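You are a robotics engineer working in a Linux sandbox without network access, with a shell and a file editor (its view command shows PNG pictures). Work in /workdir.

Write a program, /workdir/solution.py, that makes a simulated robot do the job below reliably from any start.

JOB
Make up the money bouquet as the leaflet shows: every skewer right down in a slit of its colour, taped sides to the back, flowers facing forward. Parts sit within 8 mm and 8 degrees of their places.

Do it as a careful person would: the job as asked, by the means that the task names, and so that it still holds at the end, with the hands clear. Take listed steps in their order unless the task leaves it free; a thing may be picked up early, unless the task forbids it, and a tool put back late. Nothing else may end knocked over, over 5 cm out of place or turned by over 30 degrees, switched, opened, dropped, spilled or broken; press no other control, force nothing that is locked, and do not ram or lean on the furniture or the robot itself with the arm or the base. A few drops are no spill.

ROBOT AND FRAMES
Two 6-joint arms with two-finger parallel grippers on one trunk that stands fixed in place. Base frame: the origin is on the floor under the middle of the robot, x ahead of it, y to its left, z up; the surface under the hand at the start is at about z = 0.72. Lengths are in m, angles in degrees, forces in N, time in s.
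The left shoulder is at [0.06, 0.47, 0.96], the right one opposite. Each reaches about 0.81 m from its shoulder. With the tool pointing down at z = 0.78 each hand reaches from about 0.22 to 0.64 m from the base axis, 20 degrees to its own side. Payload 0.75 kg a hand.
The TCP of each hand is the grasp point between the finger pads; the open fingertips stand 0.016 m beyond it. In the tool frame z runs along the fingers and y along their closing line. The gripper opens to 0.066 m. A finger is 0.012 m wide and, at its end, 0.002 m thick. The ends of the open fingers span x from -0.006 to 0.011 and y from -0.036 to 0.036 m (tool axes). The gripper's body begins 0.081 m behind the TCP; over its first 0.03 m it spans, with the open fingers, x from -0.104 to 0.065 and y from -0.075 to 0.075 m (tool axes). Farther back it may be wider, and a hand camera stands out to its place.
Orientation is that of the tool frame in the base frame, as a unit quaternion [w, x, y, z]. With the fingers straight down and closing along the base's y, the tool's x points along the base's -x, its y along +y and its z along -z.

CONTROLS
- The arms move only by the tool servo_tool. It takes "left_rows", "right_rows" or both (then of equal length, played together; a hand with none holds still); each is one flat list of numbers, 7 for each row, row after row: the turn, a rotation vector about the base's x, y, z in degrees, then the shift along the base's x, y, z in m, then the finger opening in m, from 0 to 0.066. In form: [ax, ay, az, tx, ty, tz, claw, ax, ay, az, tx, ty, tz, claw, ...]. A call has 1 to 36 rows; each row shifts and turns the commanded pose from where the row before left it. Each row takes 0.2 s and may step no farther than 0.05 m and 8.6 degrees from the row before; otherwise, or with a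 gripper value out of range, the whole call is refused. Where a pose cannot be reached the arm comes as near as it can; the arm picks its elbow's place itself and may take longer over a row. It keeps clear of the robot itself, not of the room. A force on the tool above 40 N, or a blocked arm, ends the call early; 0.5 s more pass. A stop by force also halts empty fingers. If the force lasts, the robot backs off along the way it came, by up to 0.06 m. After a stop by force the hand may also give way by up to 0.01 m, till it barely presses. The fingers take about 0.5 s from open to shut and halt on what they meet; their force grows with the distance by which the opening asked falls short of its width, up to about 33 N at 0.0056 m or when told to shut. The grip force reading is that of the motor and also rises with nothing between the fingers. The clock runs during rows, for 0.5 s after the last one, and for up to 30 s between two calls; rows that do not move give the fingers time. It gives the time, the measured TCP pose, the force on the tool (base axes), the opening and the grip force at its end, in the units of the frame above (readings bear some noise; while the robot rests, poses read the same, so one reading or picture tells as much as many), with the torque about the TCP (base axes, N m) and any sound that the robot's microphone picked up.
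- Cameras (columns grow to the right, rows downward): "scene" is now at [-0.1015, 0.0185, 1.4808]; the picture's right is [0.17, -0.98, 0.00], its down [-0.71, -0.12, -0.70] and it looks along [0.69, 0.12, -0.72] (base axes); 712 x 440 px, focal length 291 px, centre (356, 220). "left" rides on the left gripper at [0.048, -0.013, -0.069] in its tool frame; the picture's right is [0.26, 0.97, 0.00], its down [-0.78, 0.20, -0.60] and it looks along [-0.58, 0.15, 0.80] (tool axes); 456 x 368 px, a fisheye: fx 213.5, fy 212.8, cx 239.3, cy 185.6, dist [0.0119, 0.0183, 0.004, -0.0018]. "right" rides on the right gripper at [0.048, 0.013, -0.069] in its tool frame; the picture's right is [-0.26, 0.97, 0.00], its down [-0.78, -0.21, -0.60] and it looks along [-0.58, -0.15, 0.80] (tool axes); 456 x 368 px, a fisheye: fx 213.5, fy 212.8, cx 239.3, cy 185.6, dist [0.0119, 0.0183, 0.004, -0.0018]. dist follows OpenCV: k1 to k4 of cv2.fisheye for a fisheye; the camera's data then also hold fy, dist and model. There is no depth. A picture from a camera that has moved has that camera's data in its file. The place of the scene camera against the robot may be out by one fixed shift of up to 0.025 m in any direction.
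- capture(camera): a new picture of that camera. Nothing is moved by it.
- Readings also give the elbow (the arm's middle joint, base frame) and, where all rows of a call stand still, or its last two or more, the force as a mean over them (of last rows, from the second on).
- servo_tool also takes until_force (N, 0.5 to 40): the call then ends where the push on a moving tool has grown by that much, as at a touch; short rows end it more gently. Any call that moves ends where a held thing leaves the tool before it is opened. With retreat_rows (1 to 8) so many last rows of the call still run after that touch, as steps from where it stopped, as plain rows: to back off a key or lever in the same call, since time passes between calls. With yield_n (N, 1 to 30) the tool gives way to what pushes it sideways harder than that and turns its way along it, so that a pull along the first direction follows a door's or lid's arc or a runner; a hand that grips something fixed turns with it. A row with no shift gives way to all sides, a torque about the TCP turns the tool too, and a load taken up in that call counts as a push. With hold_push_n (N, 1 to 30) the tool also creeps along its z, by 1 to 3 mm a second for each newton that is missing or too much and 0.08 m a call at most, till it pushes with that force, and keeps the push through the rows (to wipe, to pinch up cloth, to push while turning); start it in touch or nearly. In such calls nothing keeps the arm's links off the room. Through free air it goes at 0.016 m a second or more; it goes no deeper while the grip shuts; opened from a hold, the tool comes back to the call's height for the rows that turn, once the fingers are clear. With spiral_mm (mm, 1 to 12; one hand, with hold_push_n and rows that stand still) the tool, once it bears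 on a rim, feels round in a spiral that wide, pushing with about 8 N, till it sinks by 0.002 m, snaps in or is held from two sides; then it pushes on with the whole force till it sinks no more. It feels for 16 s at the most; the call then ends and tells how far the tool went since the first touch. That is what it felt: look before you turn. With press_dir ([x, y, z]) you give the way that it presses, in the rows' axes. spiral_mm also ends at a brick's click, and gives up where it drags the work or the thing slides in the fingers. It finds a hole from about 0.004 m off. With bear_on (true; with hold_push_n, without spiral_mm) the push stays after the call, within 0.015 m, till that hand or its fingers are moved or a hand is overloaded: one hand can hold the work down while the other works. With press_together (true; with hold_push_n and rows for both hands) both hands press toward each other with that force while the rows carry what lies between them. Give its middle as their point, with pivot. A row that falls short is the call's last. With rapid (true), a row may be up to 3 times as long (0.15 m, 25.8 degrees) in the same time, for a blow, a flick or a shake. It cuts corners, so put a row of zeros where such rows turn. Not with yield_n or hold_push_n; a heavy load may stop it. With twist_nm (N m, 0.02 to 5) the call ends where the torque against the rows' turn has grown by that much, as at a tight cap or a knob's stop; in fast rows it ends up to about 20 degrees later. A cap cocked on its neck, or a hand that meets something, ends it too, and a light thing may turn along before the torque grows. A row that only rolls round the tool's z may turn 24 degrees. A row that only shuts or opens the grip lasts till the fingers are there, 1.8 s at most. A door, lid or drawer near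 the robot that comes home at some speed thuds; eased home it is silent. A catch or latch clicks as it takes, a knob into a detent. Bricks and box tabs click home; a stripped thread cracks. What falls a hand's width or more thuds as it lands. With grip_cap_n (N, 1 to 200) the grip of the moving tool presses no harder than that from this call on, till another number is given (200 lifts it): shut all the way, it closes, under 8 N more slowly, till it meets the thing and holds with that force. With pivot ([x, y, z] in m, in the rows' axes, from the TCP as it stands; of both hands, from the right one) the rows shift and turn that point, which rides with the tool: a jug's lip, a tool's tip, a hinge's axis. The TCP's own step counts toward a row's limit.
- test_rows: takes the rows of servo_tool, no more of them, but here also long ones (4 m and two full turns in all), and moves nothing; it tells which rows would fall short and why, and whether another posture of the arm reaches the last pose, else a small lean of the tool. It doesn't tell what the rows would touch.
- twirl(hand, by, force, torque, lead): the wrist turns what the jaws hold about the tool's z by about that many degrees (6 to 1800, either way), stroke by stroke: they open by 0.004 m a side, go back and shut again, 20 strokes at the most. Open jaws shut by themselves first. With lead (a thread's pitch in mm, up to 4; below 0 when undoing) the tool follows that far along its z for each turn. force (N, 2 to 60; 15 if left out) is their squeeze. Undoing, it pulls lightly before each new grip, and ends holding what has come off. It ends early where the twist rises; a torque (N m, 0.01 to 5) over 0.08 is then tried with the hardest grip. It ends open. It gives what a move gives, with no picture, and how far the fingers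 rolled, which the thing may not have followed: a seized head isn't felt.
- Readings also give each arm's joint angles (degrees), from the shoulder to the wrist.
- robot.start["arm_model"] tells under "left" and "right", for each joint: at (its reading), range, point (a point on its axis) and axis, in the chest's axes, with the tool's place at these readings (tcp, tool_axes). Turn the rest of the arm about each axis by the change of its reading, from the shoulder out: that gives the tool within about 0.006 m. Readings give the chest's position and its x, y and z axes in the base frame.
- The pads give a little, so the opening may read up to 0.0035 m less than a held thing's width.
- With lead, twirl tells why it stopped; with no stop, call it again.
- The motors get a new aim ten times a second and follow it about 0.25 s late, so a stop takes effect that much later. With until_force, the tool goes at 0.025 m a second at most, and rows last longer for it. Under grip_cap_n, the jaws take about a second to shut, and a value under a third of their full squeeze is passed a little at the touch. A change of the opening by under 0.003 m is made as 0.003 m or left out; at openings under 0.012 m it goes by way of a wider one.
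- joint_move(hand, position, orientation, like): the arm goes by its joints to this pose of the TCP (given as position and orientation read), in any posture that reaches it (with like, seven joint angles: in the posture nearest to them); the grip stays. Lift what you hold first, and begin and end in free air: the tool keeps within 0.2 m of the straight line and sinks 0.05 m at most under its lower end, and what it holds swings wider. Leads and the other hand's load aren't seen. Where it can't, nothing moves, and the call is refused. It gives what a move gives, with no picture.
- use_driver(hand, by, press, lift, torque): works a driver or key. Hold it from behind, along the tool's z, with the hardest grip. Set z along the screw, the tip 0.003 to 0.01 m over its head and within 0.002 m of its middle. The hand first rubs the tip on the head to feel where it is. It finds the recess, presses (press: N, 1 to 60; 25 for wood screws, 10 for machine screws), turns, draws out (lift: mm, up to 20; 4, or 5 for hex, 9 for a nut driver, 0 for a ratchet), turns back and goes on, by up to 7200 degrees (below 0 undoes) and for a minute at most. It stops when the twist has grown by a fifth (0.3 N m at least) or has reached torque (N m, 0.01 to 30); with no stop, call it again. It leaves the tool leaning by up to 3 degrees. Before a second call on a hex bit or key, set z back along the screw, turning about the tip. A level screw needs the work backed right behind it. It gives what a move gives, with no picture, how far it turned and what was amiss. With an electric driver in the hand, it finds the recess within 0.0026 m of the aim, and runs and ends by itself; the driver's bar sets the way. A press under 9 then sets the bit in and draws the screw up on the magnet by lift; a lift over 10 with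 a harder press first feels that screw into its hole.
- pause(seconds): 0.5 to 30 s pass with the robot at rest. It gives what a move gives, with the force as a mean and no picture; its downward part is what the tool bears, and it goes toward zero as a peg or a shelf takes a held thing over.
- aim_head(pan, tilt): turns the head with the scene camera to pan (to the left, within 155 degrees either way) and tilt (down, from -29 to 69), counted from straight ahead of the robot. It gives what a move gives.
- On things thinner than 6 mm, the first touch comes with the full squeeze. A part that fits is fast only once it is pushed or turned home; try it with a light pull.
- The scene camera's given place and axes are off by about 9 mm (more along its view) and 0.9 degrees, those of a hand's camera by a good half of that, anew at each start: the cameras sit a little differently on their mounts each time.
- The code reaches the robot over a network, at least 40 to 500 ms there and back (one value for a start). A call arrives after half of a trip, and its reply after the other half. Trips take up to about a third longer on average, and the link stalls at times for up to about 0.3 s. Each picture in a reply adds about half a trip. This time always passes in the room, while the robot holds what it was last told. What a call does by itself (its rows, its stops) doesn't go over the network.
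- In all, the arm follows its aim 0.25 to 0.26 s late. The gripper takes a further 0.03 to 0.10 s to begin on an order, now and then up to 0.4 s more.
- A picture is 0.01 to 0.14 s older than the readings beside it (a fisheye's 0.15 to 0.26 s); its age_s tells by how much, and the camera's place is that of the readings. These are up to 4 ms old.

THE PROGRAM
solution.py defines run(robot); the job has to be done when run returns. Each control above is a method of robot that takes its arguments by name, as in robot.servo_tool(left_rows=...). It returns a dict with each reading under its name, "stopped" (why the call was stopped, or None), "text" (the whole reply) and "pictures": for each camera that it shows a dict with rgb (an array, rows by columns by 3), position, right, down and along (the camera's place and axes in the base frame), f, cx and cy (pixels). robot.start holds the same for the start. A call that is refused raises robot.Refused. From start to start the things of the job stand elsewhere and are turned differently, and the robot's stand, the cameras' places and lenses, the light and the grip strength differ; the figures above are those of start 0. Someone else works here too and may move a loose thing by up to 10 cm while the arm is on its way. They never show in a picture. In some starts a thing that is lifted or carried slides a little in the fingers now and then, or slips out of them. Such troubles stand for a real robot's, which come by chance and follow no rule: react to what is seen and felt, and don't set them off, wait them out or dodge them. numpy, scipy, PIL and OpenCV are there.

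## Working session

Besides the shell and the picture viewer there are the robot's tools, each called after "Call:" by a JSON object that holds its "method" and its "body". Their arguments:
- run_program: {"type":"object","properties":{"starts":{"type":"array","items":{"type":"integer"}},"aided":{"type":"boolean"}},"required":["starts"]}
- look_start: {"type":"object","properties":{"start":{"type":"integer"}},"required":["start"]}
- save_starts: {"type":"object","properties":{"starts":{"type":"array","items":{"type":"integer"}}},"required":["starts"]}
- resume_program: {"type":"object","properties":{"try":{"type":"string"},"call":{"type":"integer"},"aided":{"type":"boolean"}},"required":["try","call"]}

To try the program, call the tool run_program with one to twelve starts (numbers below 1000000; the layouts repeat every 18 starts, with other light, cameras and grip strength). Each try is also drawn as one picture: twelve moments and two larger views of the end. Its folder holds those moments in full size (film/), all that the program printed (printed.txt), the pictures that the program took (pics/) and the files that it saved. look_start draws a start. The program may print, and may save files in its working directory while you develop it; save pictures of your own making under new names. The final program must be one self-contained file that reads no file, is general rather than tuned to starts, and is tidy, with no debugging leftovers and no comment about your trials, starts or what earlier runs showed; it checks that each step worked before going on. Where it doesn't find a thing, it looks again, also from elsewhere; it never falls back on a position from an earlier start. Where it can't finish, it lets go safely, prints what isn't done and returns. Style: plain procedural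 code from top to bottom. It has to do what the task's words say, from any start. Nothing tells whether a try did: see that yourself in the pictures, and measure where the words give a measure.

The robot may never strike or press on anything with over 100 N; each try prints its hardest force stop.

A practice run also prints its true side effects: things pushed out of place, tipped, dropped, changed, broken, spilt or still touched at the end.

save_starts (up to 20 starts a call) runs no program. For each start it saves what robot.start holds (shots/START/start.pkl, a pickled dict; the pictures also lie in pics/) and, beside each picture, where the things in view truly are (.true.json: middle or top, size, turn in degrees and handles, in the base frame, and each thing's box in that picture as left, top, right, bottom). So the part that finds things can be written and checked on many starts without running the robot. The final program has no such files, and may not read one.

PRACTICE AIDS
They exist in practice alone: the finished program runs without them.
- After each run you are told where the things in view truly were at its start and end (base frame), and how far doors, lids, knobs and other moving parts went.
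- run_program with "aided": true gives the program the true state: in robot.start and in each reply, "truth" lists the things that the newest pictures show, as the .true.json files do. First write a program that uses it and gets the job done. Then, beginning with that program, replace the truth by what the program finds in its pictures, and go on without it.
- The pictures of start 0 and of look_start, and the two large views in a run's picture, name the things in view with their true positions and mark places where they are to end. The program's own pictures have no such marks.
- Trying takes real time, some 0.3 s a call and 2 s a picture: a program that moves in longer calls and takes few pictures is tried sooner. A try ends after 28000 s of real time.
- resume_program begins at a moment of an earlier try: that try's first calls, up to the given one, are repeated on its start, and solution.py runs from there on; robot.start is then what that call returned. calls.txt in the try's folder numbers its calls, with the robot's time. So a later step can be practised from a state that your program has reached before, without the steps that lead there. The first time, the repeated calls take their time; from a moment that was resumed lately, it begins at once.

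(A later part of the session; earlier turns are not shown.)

```bash
cd /workdir; wc -l src/*; cat src/a_head.py src/b_move.py
```

```text
  212 src/a_head.py
  198 src/b_move.py
  157 src/c_plate.py
  253 src/d_room.py
  233 src/e_route.py
  147 src/f_look.py
  278 src/g_stick.py
  286 src/h_find.py
  271 src/i_handle.py
  121 src/j_job.py
 2156 total
"""Make up the money bouquet: every skewer goes, face forward, into the slit of its colour."""
from itertools import product

import cv2
import numpy as np
from scipy import ndimage
from scipy.optimize import least_squares, linear_sum_assignment
from scipy.sparse.csgraph import dijkstra
from scipy.spatial import cKDTree
from scipy.spatial.distance import cdist
from scipy.spatial.transform import Rotation

HANDS = ('left', 'right')
SIDE = {'left': 1.0, 'right': -1.0}
OTHER = {'left': 'right', 'right': 'left'}
UP = np.array([0.0, 0.0, 1.0])
RANDOM = np.random.default_rng(1)

# Everything that is learnt while the program runs.
W = {}


class Trouble(Exception):
    """A step did not work out."""


# ---------------------------------------------------------------- geometry

def turn(axis, angle):
    """Rotation(s) by angle (radians) about x, y or z (axis 0, 1, 2)."""
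    angle = np.asarray(angle, float)
    i, j = (axis + 1) % 3, (axis + 2) % 3
    R = np.zeros(angle.shape + (3, 3))
    R[..., axis, axis] = 1
    R[..., i, i] = R[..., j, j] = np.cos(angle)
    R[..., j, i] = np.sin(angle)
    R[..., i, j] = -R[..., j, i]
    return R


def spin(axis, degrees):
    return turn(axis, np.radians(degrees))


def frame(R=np.eye(3), p=(0, 0, 0)):
    T = np.eye(4)
    T[:3, :3], T[:3, 3] = R, p
    return T


def inverse(T):
    return frame(T[:3, :3].T, -T[:3, :3].T @ T[:3, 3])


def apply(T, points):
    return np.asarray(points, float) @ T[:3, :3].T + T[:3, 3]


def shifted(T, step):
    return frame(T[:3, :3], T[:3, 3] + step)


def nudge(x):
    """The frame of a small motion: rotation vector, then shift."""
    return frame(cv2.Rodrigues(np.array(x[:3], float))[0], x[3:6])


def rotvec(R):
    return Rotation.from_matrix(R).as_rotvec()


def gap(A, B):
    """The small motion, in A's axes, that takes frame A to frame B."""
    D = inverse(A) @ B
    return np.r_[rotvec(D[:3, :3]), D[:3, 3]]


def unit(v):
    v = np.asarray(v, float)
    return v / (np.linalg.norm(v, axis=-1, keepdims=True) + 1e-12)


def norm(v):
    return np.linalg.norm(v, axis=-1)


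# ---------------------------------------------------------------- arms

UPPER_ARM, FOREARM, HAND_LENGTH = np.array([0.06, 0, 0.3]), 0.3, 0.1996
JOINT_LOW = np.radians([-170, -98, 20, -168, -100, -168])
JOINT_HIGH = np.radians([170, 68, 170, 168, 120, 168])
LEAST_BEND = np.radians(12)
LEVEL = np.array([[0, 0, 1.0], [0, 1, 0], [-1, 0, 0]])


def shoulder(hand):
    return np.array([0.06, 0.47 * SIDE[hand], 0.96])


def links(hand, q):
    """Tool rotation, TCP, wrist, elbow and the crook of the upper arm, for one or many postures."""
    q, s = np.asarray(q), SIDE[hand]
    upper = turn(2, -s * q[..., 0]) @ turn(1, q[..., 1])
    fore = upper @ turn(1, q[..., 2] - np.pi / 2)
    palm = fore @ turn(0, -s * q[..., 3]) @ turn(1, q[..., 4]) @ turn(0, -s * q[..., 5])
    elbow = shoulder(hand) + upper @ UPPER_ARM
    wrist = elbow + FOREARM * fore[..., 0]
    return palm @ LEVEL, wrist + HAND_LENGTH * palm[..., 0], wrist, elbow, elbow - UPPER_ARM[0] * upper[..., 0]


def forward(hand, q):
    return frame(*links(hand, q)[:2])


def solve(hand, T, bend):
    """The posture with the wrist bent this way (1 or -1) that gives a tool pose; None beyond the arm's length."""
    s, upper = SIDE[hand], norm(UPPER_ARM)
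    palm = T[:3, :3] @ LEVEL.T
    w = T[:3, 3] - HAND_LENGTH * palm[:, 0] - shoulder(hand)
    d = norm(w)
    if not 0.05 < d < upper + FOREARM - 1e-4:
        return None
    heading, rise = np.arctan2(w[1], w[0]), np.arctan2(w[2], np.hypot(w[0], w[1]))
    a = np.arccos((upper ** 2 + d * d - FOREARM ** 2) / (2 * upper * d))
    b = np.arccos((FOREARM ** 2 + d * d - upper ** 2) / (2 * FOREARM * d))
    q2 = np.pi / 2 - rise - a - np.arctan2(UPPER_ARM[0], UPPER_ARM[2])
    M = (turn(2, heading) @ turn(1, b - rise)).T @ palm
    return np.array([-s * heading, q2, b - rise + np.pi / 2 - q2, -s * np.arctan2(bend * M[1, 0], -bend * M[2, 0]),
                     bend * np.arccos(np.clip(M[0, 0], -1, 1)), -s * np.arctan2(bend * M[0, 1], bend * M[0, 2])])


def in_range(hand, q):
    """Whether postures lie well within the joints' ranges, with the wrist not straight."""
    motor = q - W['offset'][hand]
    return np.all((motor > JOINT_LOW) & (motor < JOINT_HIGH), -1) & (abs(motor[..., 4]) > LEAST_BEND)


def posture(hand, T, bend):
    """The posture for a tool pose, or None if the arm cannot take it."""
    q = solve(hand, T, bend)
    return q if q is not None and in_range(hand, q) and (q[4] - W['offset'][hand][4]) * bend > 0 else None


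def aimed(heading, pitch, roll=0.0):
    """Tool rotation: fingers towards heading, pitched down; at roll 0 the camera is under them."""
    return spin(2, heading) @ spin(1, pitch) @ spin(0, roll) @ LEVEL


def read_pose(reply, hand):
    w, x, y, z = reply[hand + '_orientation']
    return frame(Rotation.from_quat([x, y, z, w]).as_matrix(), reply[hand + '_position'])


def read_joints(reply, hand):
    """The motors' angles, refined with the more finely given TCP position."""
    q = np.radians(np.delete(reply[hand + '_joint angles'], 2))
    tcp = links(hand, np.vstack([q, q + 1e-5 * np.eye(6)]))[1]
    J = (tcp[1:] - tcp[0]).T / 1e-5
    return q + J.T @ np.linalg.solve(J @ J.T + 0.05 * np.eye(3), reply[hand + '_position'] - tcp[0])


# ---------------------------------------------------------------- cameras

def given_camera(pic):
    u, _, v = np.linalg.svd(np.array([pic['right'], pic['down'], pic['along']]).T)
    return frame(u @ v, pic['position'])


def lens_factor(pic, angle):
    k, a2 = pic['dist'], angle * angle
    return 1 + a2 * (k[0] + a2 * (k[1] + a2 * (k[2] + a2 * k[3])))


def project(pic, points, camera=None):
    """Pixels of points, seen from the picture's camera or from the given camera pose."""
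    camera = pic['camera'] if camera is None else camera
    P = (np.asarray(points, float) - camera[:3, 3]) @ camera[:3, :3]
    if pic.get('dist') is None:
        scale = 1 / np.maximum(P[..., 2], 1e-3)
    else:
        r = np.hypot(P[..., 0], P[..., 1]) + 1e-12
        angle = np.arctan2(r, P[..., 2])
        scale = angle * lens_factor(pic, np.minimum(angle, 1.6)) / r
    return np.stack([pic['cx'] + pic['f'] * scale * P[..., 0],
                     pic['cy'] + pic.get('fy', pic['f']) * scale * P[..., 1]], -1)


def rays(pic, pixels):
    """Unit directions, in the base frame, through pixels."""
    pixels = np.asarray(pixels, float)
    x, y = (pixels[..., 0] - pic['cx']) / pic['f'], (pixels[..., 1] - pic['cy']) / pic.get('fy', pic['f'])
    r = np.hypot(x, y) + 1e-12
    angle = np.arctan(r)
    if pic.get('dist') is not None:
        for _ in range(8):
            angle = r / lens_factor(pic, angle)
    return np.stack([np.sin(angle) * x / r, np.sin(angle) * y / r, np.cos(angle)], -1) @ pic['camera'][:3, :3].T


def on_level(pic, pixels, height):
    """Where the rays through pixels meet a level plane."""
    d, origin = rays(pic, pixels), pic['camera'][:3, 3]
    return origin + d * ((height - origin[2]) / np.minimum(d[..., 2], -1e-3))[..., None]


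def sample(image, pixels):
    """The image's values at pixels (any shape, ending in 2)."""
    flat = np.asarray(pixels, np.float32).reshape(-1, 2)
    count = len(flat)
    flat = np.resize(flat, (count // 1024 + 1, 1024, 2))
    values = cv2.remap(image, flat, None, cv2.INTER_LINEAR, borderMode=cv2.BORDER_CONSTANT)
    return values.reshape((-1,) + image.shape[2:])[:count].reshape(np.shape(pixels)[:-1] + image.shape[2:])


# ---------------------------------------------------------------- moving

JOINT_STIFFNESS = np.array([80, 80, 80, 50, 40, 40])


def take_reply(reply):
    W['reply'] = reply
    for hand in HANDS:
        W['motors'][hand] = read_joints(reply, hand)


def joints(hand):
    """The arm's true posture."""
    return W['motors'][hand] + W['offset'][hand]


def tool(hand):
    return forward(hand, joints(hand))


def drag(hand, q):
    """By how much the arm's weight bends the joints from their commands, and by how much friction holds them back."""
    _, _, wrist, elbow, _ = links(hand, q)
    outward = turn(2, -SIDE[hand] * q[0])[:, 0]
    sag = np.array([0, (2.2 * wrist + 0.5 * elbow - 2.7 * shoulder(hand)) @ outward, 2.1 * (wrist - elbow) @ outward, 0, 0, 0])
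    return np.radians(sag), np.radians([0.15, max(0.3, 0.75 * sag[1]), 0.5, 0.22, 0.25, 0.2])


def command_for(hand, q, way):
    """The command that brings the arm to rest at posture q when its joints come from the given ways."""
    sag, friction = drag(hand, q)
    return q - W['offset'][hand] + friction * way - sag + W['trim'][hand]


def play(hand, commands, claw=None, rest=1, **options):
    """Run through joint commands as rows; False if the robot stopped or fell short."""
    claw = W['claw'][hand] if claw is None else claw
    poses = [forward(hand, q) for q in [W['command'][hand]] + list(commands)]
    rows = [[*np.degrees(rotvec(B[:3, :3] @ A[:3, :3].T)), *(B[:3, 3] - A[:3, 3]), claw] for A, B in zip(poses, poses[1:])]
    rows += [[0, 0, 0, 0, 0, 0, claw]] * rest
    W['claw'][hand] = claw
    for first in range(0, len(rows), 36):
        flat = [float(value) for row in rows[first:first + 36] for value in row]
        reply = W['robot'].servo_tool(**{hand + '_rows': flat}, **options)
        take_reply(reply)
        if reply['stopped'] or any('out of reach' in key for key in reply):
            W['command'][hand] = W['motors'][hand]
            by_joints(hand, joints(hand))
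            if 'left the tool' in (reply['stopped'] or '') and held(hand):
                lose(held(hand))
            return False
    if len(commands):
        W['command'][hand] = commands[-1]
    return True


def by_joints(hand, q):
    """Go by the joints to a nearby posture. Unlike rows, this passes a straight wrist and sets the command afresh."""
    W['trim'][hand], W['way'][hand] = np.zeros(6), np.zeros(6)
    command = command_for(hand, q, 0)
    T = forward(hand, command)
    try:
        take_reply(W['robot'].joint_move(hand=hand, position=T[:3, 3].tolist(),
                                         orientation=np.roll(Rotation.from_matrix(T[:3, :3]).as_quat(), 1).tolist(),
                                         like=np.degrees(np.insert(command, 2, 0)).tolist()))
    except W['robot'].Refused:
        return False
    W['command'][hand] = W['motors'][hand] if W['reply']['stopped'] else command
    return not W['reply']['stopped']


def divide(hand, path, step):
    """Postures along a path, so close together that the tool goes no farther than step from one to the next."""
    out = [path[0]]
    for a, b in zip(path, path[1:]):
        R, tcp = links(hand, np.linspace(a, b, 9))[:2]
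        angle = norm(rotvec(R[1:] @ R[:-1].transpose(0, 2, 1))).max() * 8
        count = int(max(norm(np.diff(tcp, axis=0)).max() * 8 / step, angle / (step * 3), abs(b - a).max() / (step * 4))) + 1
        out += list(np.linspace(a, b, count + 1)[1:])
    return out


def lead_for(hand, q, force):
    """By how much the soft joints' commands must lead for the TCP to exert this force."""
    tcp = links(hand, np.vstack([q, q + 1e-5 * np.eye(6)]))[1]
    return (tcp[1:] - tcp[0]) @ force / 1e-5 / JOINT_STIFFNESS


def follow(hand, path, step=0.03, learn=0.7, force=np.zeros(3), **options):
    """Move from the present posture through the postures of path, allowing for friction and sag."""
    before = joints(hand)
    path, way, commands = divide(hand, [before] + list(path), step), W['way'][hand], []
    for a, b in zip(path, path[1:]):
        way = np.where(abs(b - a) > 2e-4, np.sign(b - a), way)
        commands.append(command_for(hand, b, way) + lead_for(hand, b, force))
    if not play(hand, divide(hand, [W['command'][hand]] + commands, 0.042)[1:], **options):
        return False
    W['way'][hand] = way
    W['trim'][hand] = np.clip(W['trim'][hand] + learn * (path[-1] - joints(hand)), -0.035, 0.035)
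    return True


def straight(hand, q, T):
    """Postures that take the tool from posture q in a straight line to T; None if some are out of reach."""
    start = forward(hand, q)
    d = gap(start, T)
    count = int(max(norm(d[3:]) / 0.01, norm(d[:3]) / 0.06)) + 1
    path = [posture(hand, start @ nudge(d * (k + 1) / count), np.sign(q[4])) for k in range(count)]
    if any(p is None for p in path) or abs(np.diff([q] + path, axis=0)).max() > 0.6:
        return None
    return path


def glide(hand, T, step=0.012, **options):
    path = straight(hand, joints(hand), T)
    if path is None:
        raise Trouble('out of reach')
    return follow(hand, path, step, **options)


def creep(hand, step, point=(0, 0, 0), twist=(0, 0, 0)):
    """Shift the command by a small step and turn it about a point of the tool, both in the base's axes."""
    old, way = W['command'][hand], W['way'][hand]
    C = forward(hand, old)
    R = nudge([*twist, 0, 0, 0])[:3, :3] @ C[:3, :3]
    new = solve(hand, frame(R, apply(C, point) + step - R @ point), np.sign(old[4]))
    if new is None or abs(new - old).max() > 0.5:
        raise Trouble('out of reach')
    if abs(new[1] - old[1]) > 0.0008:
        # The shoulder follows a change of direction only once the command has crossed its friction.
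        back = np.sign(new[1] - old[1]) - way[1]
        new[1] += 0.85 * back * drag(hand, new)[1][1]
        way[1] += back
    if not play(hand, divide(hand, [old, new], 0.005)[1:], rest=0):
        raise Trouble('the hand met something')


def home_in(hand, T, heading, distances, point=(0, 0, 0), within=0.001):
    """Bring a point of the tool to its place in pose T by way of stops at these distances before it; gives the miss.

    The joints' friction stays the same as long as they keep going one way, so each step can correct the last.
    """
    for stop in (*distances, 0, 0, 0, 0):
        miss = apply(T, point) - stop * heading - apply(tool(hand), point)
        along = miss @ heading
        if not stop and norm(miss - along * heading) < within and along < 1.5 * within:
            break
        creep(hand, 0.8 * (miss - along * heading) + 0.9 * max(along, 0.3 * along) * heading, point,
              rotvec(T[:3, :3] @ tool(hand)[:3, :3].T) * (0.7 if stop > 0.003 else 0))
    note_trim(hand)
    return apply(tool(hand), point) - apply(T, point)


def note_trim(hand):
    """Take the command as the right one for where the arm now stands free."""
    error = W['command'][hand] - command_for(hand, joints(hand), W['way'][hand])
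    W['trim'][hand] = np.clip(W['trim'][hand] + error, -0.02, 0.02)


def grip(hand, opening, **options):
    """Set the fingers; gives the opening that they come to."""
    play(hand, [], opening, rest=3, **options)
    return W['reply'][hand + '_opening']


def unhidden(pic, hand, claw):
    """A mask of the picture that leaves out the hand's own fingers."""
    mask, balls, camera = np.ones(pic['image'].shape[:2], np.float32), hand_balls(hand, claw)[:42], camera_in_tool(hand)
    for centre, radius in zip(project(pic, balls[:, :3], camera), pic['f'] * balls[:, 3] / norm(balls[:, :3] - camera[:3, 3])):
        cv2.circle(mask, (int(centre[0]), int(centre[1])), int(radius * 1.15), 0, -1)
    return mask


def picture(name):
    """A new picture, with its camera's best known pose."""
    pic = dict(W['robot'].capture(camera=name)['pictures'][name])
    pic['image'], pic['name'] = np.asarray(pic['rgb'], np.float32), name
    if name in HANDS:
        pic['motors'] = W['motors'][name]
        pic['camera'] = tool(name) @ camera_in_tool(name)
        pic['open'] = unhidden(pic, name, W['reply'][name + '_opening'])
    else:
        pic['camera'], pic['open'] = given_camera(pic), np.ones(pic['image'].shape[:2], np.float32)
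    return pic


def wake(robot):
    """Set up what is known from the first readings."""
    W.update(robot=robot, views=[], parts=[], racks=[], last_seen={}, motors={})
    W.update(whites={hand: [] for hand in HANDS}, bound_for={hand: [] for hand in HANDS})
    take_reply(robot.start)
    W['claw'] = {hand: 0.066 for hand in HANDS}
    for key in ('offset', 'mount_error', 'trim', 'way'):
        W[key] = {hand: np.zeros(6) for hand in HANDS}
    W['command'] = {hand: command_for(hand, joints(hand), 0) for hand in HANDS}
    W['mount'] = {hand: inverse(tool(hand)) @ given_camera(robot.start['pictures'][hand]) for hand in HANDS}
```

```bash
cd /workdir; cat src/i_handle.py src/j_job.py
```

```text
# ---------------------------------------------------------------- handling

GENTLE_GRIP, LIGHT_GRIP = 15, 6


def touch_down(hand):
    """Lower the fingertips till they rest lightly on what is under them."""
    height = tool(hand)[2, 3]
    for count in range(1, 8):
        creep(hand, UP * -0.002)
        if tool(hand)[2, 3] > height - 0.002 * count + 0.005:
            return


def close_on(part, hand, grasp, lightly=False):
    """Come up to a part along the fingers and take hold of it; gives the part's pose in the tool's frame."""
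    T, style = pose_of(part) @ grasp['G'], grasp['style']
    heading, short = (-UP, 0.005) if style == 'tips' else (T[:3, 2], 0)
    if (not glide(hand, shifted(T, -0.028 * heading))
            or norm(home_in(hand, shifted(T, -short * heading), heading, (0.022, 0.014, 0.006))) > 0.004):
        raise Trouble('the hand met something')
    if short:
        touch_down(hand)
    before, soft = pose_of(part), by_body(grasp) and KINDS[part['kind']][4] > 0.01
    grip(hand, 0.0, grip_cap_n=LIGHT_GRIP if lightly else GENTLE_GRIP if soft else 200)
    if grip(hand, 0.0) < {'face': 0.003 if soft else -1, 'rim': 0.025}.get(style, 0.0015):
        raise Trouble('the fingers closed on nothing')
    # The pads square the part up and centre it between them.
    hold = inverse(tool(hand)) @ before
    squared = nudge([*np.cross(hold[:3, :3] @ grasp['G'][:3, 1], (0, 1, 0)), 0, 0, 0])[:3, :3] @ hold[:3, :3]
    spot = apply(grasp['G'], (0, 0, 0.007))
    return frame(squared, apply(hold, spot) * (1, 0, 1) - squared @ spot)


def by_body(grasp):
    return grasp['style'] in ('face', 'rim')


def let_go(hand, opening, by):
    """Open the fingers and draw them back."""
    grip(hand, opening, grip_cap_n=200)
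    for share in (1, 0.5):
        path = straight(hand, joints(hand), backed(tool(hand), by * share))
        if path:
            follow(hand, path, 0.012, learn=0.3)
            return


def take(part, hand, grasp, lightly=False):
    """Take hold of a part that stands or lies."""
    part['tried'].append(grasp)
    grip(hand, grasp['claw'], grip_cap_n=200)
    way = way_to(part, hand, grasp, surroundings(without=part))
    if not way:
        raise Trouble('the grasp is out of reach')
    travel(hand, way[1])
    if not part['sunk'] and in_view(part, hand) and not glance(part, hand):
        raise Trouble('it is no longer where it was')
    try:
        part.update(hold=close_on(part, hand, grasp, lightly), hand=hand, last_hand=hand, grasp=grasp)
    except Trouble:
        let_go(hand, grasp['claw'], 0.04)
        raise


# Tilts and twists, in degrees, that free a jammed skewer.
SHAKES = [(0, 0, 0), (0, 1.5, 3), (0, -1.5, -3), (2, 0, 0), (-2, 0, 0), (0, 3, -3), (0, -3, 3)]


def slide(part, mouth, goal):
    """Move a held part along a slit till its point is at height goal over the mouth, or it jams; gives the height."""
    hand, shakes = part['hand'], list(SHAKES)
    height = apply(inverse(mouth), pose_of(part)[:3, 3])[2]
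    sign = np.sign(goal - height)
    while shakes and (goal - height) * sign > 0.0015:
        aim = mouth @ nudge([*np.radians(shakes[0]), 0, 0, 0]) @ frame(p=(0, 0, height + np.clip(goal - height, -0.009, 0.013)))
        glide(hand, aim @ inverse(part['hold']), 0.005, learn=0)
        before, height = height, apply(inverse(mouth), pose_of(part)[:3, 3])[2]
        if (height - before) * sign < 0.002:
            shakes = shakes[1:] if abs(goal - height) > 0.0065 else []
    return height


def pick_up(part, hand, grasp):
    take(part, hand, grasp)
    mouth, depth = raised(pose_of(part), part['sunk']), part['sunk']
    if not depth:
        glide(hand, shifted(tool(hand), first_move(part)), 0.006, learn=0)
    elif slide(part, mouth, 0.018) < 0.005:
        slide(part, mouth, -depth)
        glide(hand, tool(hand), learn=0)
        part['hand'] = None
        let_go(hand, grasp['claw'], 0.04)
        raise Trouble('the skewer sticks in the rack')
    part['sunk'] = 0


def as_held(part):
    return dict(part['grasp'], G=inverse(part['hold']), real=True)


def measure_held(part, by_plate=False):
    """Measure how a part sits in the hand; a part that is gone is forgotten."""
    hand = part['hand']
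    if examine(part, OTHER[hand], 0.005, 0.06, by_plate):
        return
    still_gripped = by_body(part['grasp']) or W['reply'][hand + '_opening'] > 0.0015
    if still_gripped and (find_in_hand(part) or find_in_hand(part)):
        raise Trouble('it has moved in the fingers')
    forget(part)
    raise Trouble('it is no longer in the hand')


def pass_on(part, takes):
    """Pass a part to the other hand, which is to take it by this grasp."""
    giver, taker = part['hand'], OTHER[part['hand']]
    place = meeting(part, giver, as_held(part), takes)
    if not place:
        raise Trouble('no place to pass it on')
    park(taker)
    travel(giver, place[2])
    grip(taker, takes['claw'], grip_cap_n=200)
    measure_held(part)
    T = pose_of(part) @ takes['G']
    way = manage(taker, [backed(T, 0.06), T], surroundings(without=part), takes['claw'], 0.01)
    if not way or hands_apart(giver, as_held(part), takes) < 0.002:
        raise Trouble('the grasp is out of reach')
    travel(taker, way[1])
    try:
        hold, opening = close_on(part, taker, takes), part['grasp']['claw']
    except Trouble:
        let_go(taker, takes['claw'], 0.06)
        raise
    part.update(hand=taker, last_hand=taker, hold=hold, grasp=takes)
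    let_go(giver, opening, 0.06)
    park(giver)


def tip_in(slit, part):
    """The skewer's point in the slit's frame."""
    return (inverse(slit_frame(slit)) @ pose_of(part))[:3, 3]


def over(part, slit, spot):
    """The tool's pose that holds a skewer parallel to a slit, with its point at this spot of the slit's frame."""
    return slit_frame(slit) @ frame(p=spot) @ inverse(part['hold'])


def line_up(part, slit, aim):
    """Bring the point close over a slit's mouth and measure it there against the marks; False if it is not seen."""
    hand = part['hand']
    glide(hand, over(part, slit, (*aim, 0.02)))
    home_in(hand, over(part, slit, (*aim, 0.009)), -slit_frame(slit)[:3, 2], (0.005,), part['hold'][:3, 3], 0.0015)
    return examine(part, OTHER[hand], 0.002, 0.025, by_plate=True, fine=0.0007)


def peck(part, slit, aim):
    """Lower the point into the mouth under a light push, each time that it is well centred; False if it stays outside."""
    hand, S, lag = part['hand'], slit_frame(slit), 0
    tip = tip_in(slit, part)
    for count in range(16):
        miss = aim - tip[:2]
        if lag or tip[2] < 0.005 and (abs(miss) < np.array([0.0007, 0.0009]) * (1 + 0.1 * count)).all():
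            step = np.r_[0.5 * miss * (tip[2] > 0), -0.003]
        else:
            step = np.r_[0.7 * miss, np.clip(0.0035 - tip[2], -0.003, 0.002 * (tip[2] < 0.002))]
        if not lag:
            note_trim(hand)
        creep(hand, S[:3, :3] @ step, part['hold'][:3, 3], rotvec(S[:3, :3] @ pose_of(part)[:3, :3].T) * 0.7 * (count == 0))
        before, tip = tip, tip_in(slit, part)
        if lag or step[2] == -0.003 and tip[2] < 0.002:
            lag = max(lag + tip[2] - before[2] + 0.003, 1e-6)
        if tip[2] < -0.006 or lag > 0.0055:
            break
    return tip[2] < -0.0045


def gone_in(part, slit):
    """Push a skewer on that seems to have found its slit; whether it is really in."""
    hold = part['hold']
    depth = -slide(part, slit_frame(slit), -0.017)
    if depth < 0.012:
        return False
    part.update(sunk=depth, slit=slit)
    if by_body(part['grasp']):
        # A body may have turned in the fingers instead.
        glide(part['hand'], tool(part['hand']), learn=0)
        seen = examine(part, OTHER[part['hand']], 0.003, 0.04, by_plate=True, fine=0.0015) and runs_into(slit, pose_of(part))
        part['hold'] = hold
        return seen
    return True


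def push(part, depth):
    """Push a held part down its slit, as far as depth or till it stops; then ease off and let go."""
    hand, S = part['hand'], slit_frame(part['slit'])
    if by_body(part['grasp']):
        grip(hand, 0.0, grip_cap_n=LIGHT_GRIP)
    depth = min(-slide(part, S, -depth - 0.003 * (depth > SLIT_DEPTH)), SLIT_DEPTH)
    glide(hand, tool(hand), learn=0)
    part.update(pose=raised(S, -depth), hand=None, sunk=depth)
    let_go(hand, loose(part['kind'], part['grasp']), 0.05)


ASIDE = np.array([(0, 0), (0, 0), (0, 0), (1.5, 0), (-1.5, 0), (0, 2), (0, -2), (0, 0)]) / 1000


def put_in(part, slit):
    """Put a held part into a slit, with the other hand's camera looking on."""
    hand, S = part['hand'], slit_frame(slit)
    way = way_in(part, slit, hand, as_held(part), surroundings(without=part))
    park(OTHER[hand])
    travel(hand, way[1])
    grip(OTHER[hand], 0.04, grip_cap_n=200)
    W['bound_for'][hand] = [solve(hand, over(part, slit, (0, 0, -way[2])), np.sign(way[1][4]))]
    measure_held(part, by_plate=True)
    for aside in ASIDE:
        way = way_in(part, slit, hand, as_held(part), surroundings(without=part))
        if not way:
            raise Trouble('the slit is out of reach')
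        # A leaning slit's mouth is wider on the side that it leans to.
        aim = np.sin(np.radians(SLITS[slit][3:])) * (0.0025, 0.005) + aside
        seen = line_up(part, slit, aim)
        if seen and peck(part, slit, aim) and gone_in(part, slit):
            push(part, way[2])
            return
        doubtful = part['sunk'] or not seen
        if slide(part, S, 0.025 if doubtful else 0.016) < 0.005:
            part.update(sunk=-tip_in(slit, part)[2], slit=slit)
            push(part, way[2])
            return
        part.update(sunk=0, slit=None)
        if doubtful:
            measure_held(part, by_plate=True)
    raise Trouble('the skewer does not find its slit')


def press_home(part):
    """Take a part that is not right down lightly, and push it on."""
    ways = [way for way in ways_to(part) if way[2]['style'] != 'rim']
    if not ways:
        raise Trouble('it cannot be reached to press it home')
    _, hand, grasp = min(ways, key=lambda way: way[0] + 7 * way[2]['height'])
    park(OTHER[hand])
    take(part, hand, grasp, lightly=True)
    push(part, SLIT_DEPTH + 0.002)


def put_down(part):
    """Let go of a held part as low over a free spot of the table as the arm can bring it."""
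    hand, claw, options = part['hand'], part['grasp']['claw'], []
    if part['sunk']:
        push(part, part['sunk'])
        return
    scene, load = surroundings(hand, without=part), load_of(hand)
    balls = np.vstack([load, hand_balls(hand, claw)])
    for _ in range(1500):
        R = aimed(*RANDOM.uniform((-90, 30, -180), (90, 90, 180)))
        middle, lowest = R @ load[:, :3].mean(0), (balls[:, :3] @ R[2] - balls[:, 3]).min()
        spot = apply(W['plate'], (*RANDOM.uniform((-0.18, -0.15), (-0.11, 0.15)), 0.008 - TABLE_DROP))
        q = posture(hand, frame(R, spot - (*middle[:2], lowest)), RANDOM.choice((1, -1)))
        if q is not None and clearance(hand, q, scene, claw, load)[0] > 0.006:
            options.append((middle[2] - lowest, q))
    if not options:
        raise Trouble('there is no room to put it down')
    park(OTHER[hand])
    travel(hand, min(options, key=first)[1])
    forget(part)
    let_go(hand, claw, 0.06)


# ---------------------------------------------------------------- the job

def kind_for(slit):
    return next(kind for kind in KINDS if KINDS[kind][0] == SLITS[slit][0])


def part_for(slit):
    """The part that is in a slit, else the one that is held for it, else the foremost free one of its colour."""
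    parts = [part for part in W['parts'] if part['kind'] == kind_for(slit) and part['slit'] in (slit, None)]
    return min(parts, key=lambda part: (part['slit'] is None, not part['hand'], len(part['tried']) // 3, part['pose'][0, 3]),
               default=None)


def fetch(part, slit):
    """Measure a free part and pick it up in the way that suits its slit."""
    hand = hand_for(part['pose'][:3, 3])
    park(OTHER[hand])
    grip(hand, 0.04, grip_cap_n=200)
    if not examine(part, hand, *((0.006, 0.03) if part['sunk'] else (0.005, 0.08))):
        forget(part)
        raise Trouble('it is not where it was')
    pick = best_pick(part, slit, ways_in(part, slit))
    if not pick:
        part['tried'] += W['grasps'][part['kind']][:3]
        raise Trouble('there is no way to pick it up')
    park(OTHER[pick[1]])
    pick_up(part, pick[1], pick[2][0])


def carry_on(part, slit):
    """Put a held part into its slit, or pass it on if another grasp is better for that."""
    hand, grasp = part['hand'], as_held(part)
    options = onward(part, slit, hand, grasp, ways_in(part, slit), True)
    chain = next((chain for _, chain in options[:12] if workable(part, hand, [grasp] + chain)), None)
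    if chain is None:
        raise Trouble('there is no way into the slit')
    if chain:
        pass_on(part, chain[0])
    else:
        put_in(part, slit)


def is_home(part):
    """Whether a part is seen to be right down in its slit."""
    hand = part['last_hand']
    park(OTHER[hand])
    grip(hand, 0.04, grip_cap_n=200)
    eyes = []
    for _ in range(5):
        depth = seen_depth(part, hand, eyes)
        if depth is not None:
            part['sunk'] = depth
            return depth > SLIT_DEPTH - 0.003
    forget(part)
    raise Trouble('it is not seen in its slit')


def fill(slit):
    """Get a part of the slit's colour right down into it; False if that does not work out."""
    troubles = 0
    for _ in range(30):
        part, W['bound_for'] = part_for(slit), {hand: [] for hand in HANDS}
        try:
            if part is None:
                search(kind_for(slit), [])
            elif part['hand']:
                carry_on(part, slit)
            elif part['slit'] is None:
                fetch(part, slit)
            elif is_home(part):
                return True
            else:
                press_home(part)
        except Trouble as trouble:
            print('%s slit: %s' % (SLITS[slit][0], trouble))
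            troubles += 1
            if troubles > 7:
                break
    return False


def free_hands():
    """Put down what is still held and take both hands away; False if that does not work out."""
    try:
        for part in filter(None, map(held, HANDS)):
            put_down(part)
        for hand in HANDS:
            park(hand)
    except Trouble as trouble:
        print('hands: %s' % trouble)
    return not any(map(held, HANDS))


def prepare():
    """Raise the hands, find the plate, calibrate the arms on it and find the parts."""
    for hand in HANDS:
        by_joints(hand, joints(hand))
        follow(hand, [joints(hand) - (0, 0.22, 0, 0, 0, 0)], learn=0)
        grip(hand, 0.04)
    W['plate'] = find_plate()
    survey(learn_the_arms())


def run(robot):
    wake(robot)
    W['grasps'] = {kind: grasps(kind) for kind in KINDS}
    undone = list(range(len(SLITS)))
    try:
        prepare()
        for slit in list(undone):
            if fill(slit):
                undone.remove(slit)
            elif not free_hands():
                break
    except (Trouble, robot.Refused) as trouble:
        print('stopped: %s' % trouble)
    if 'plate' in W:
        free_hands()
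    print('not done: the slits in ' + ', '.join(SLITS[slit][0] for slit in undone) if undone else 'the bouquet is made up')
```

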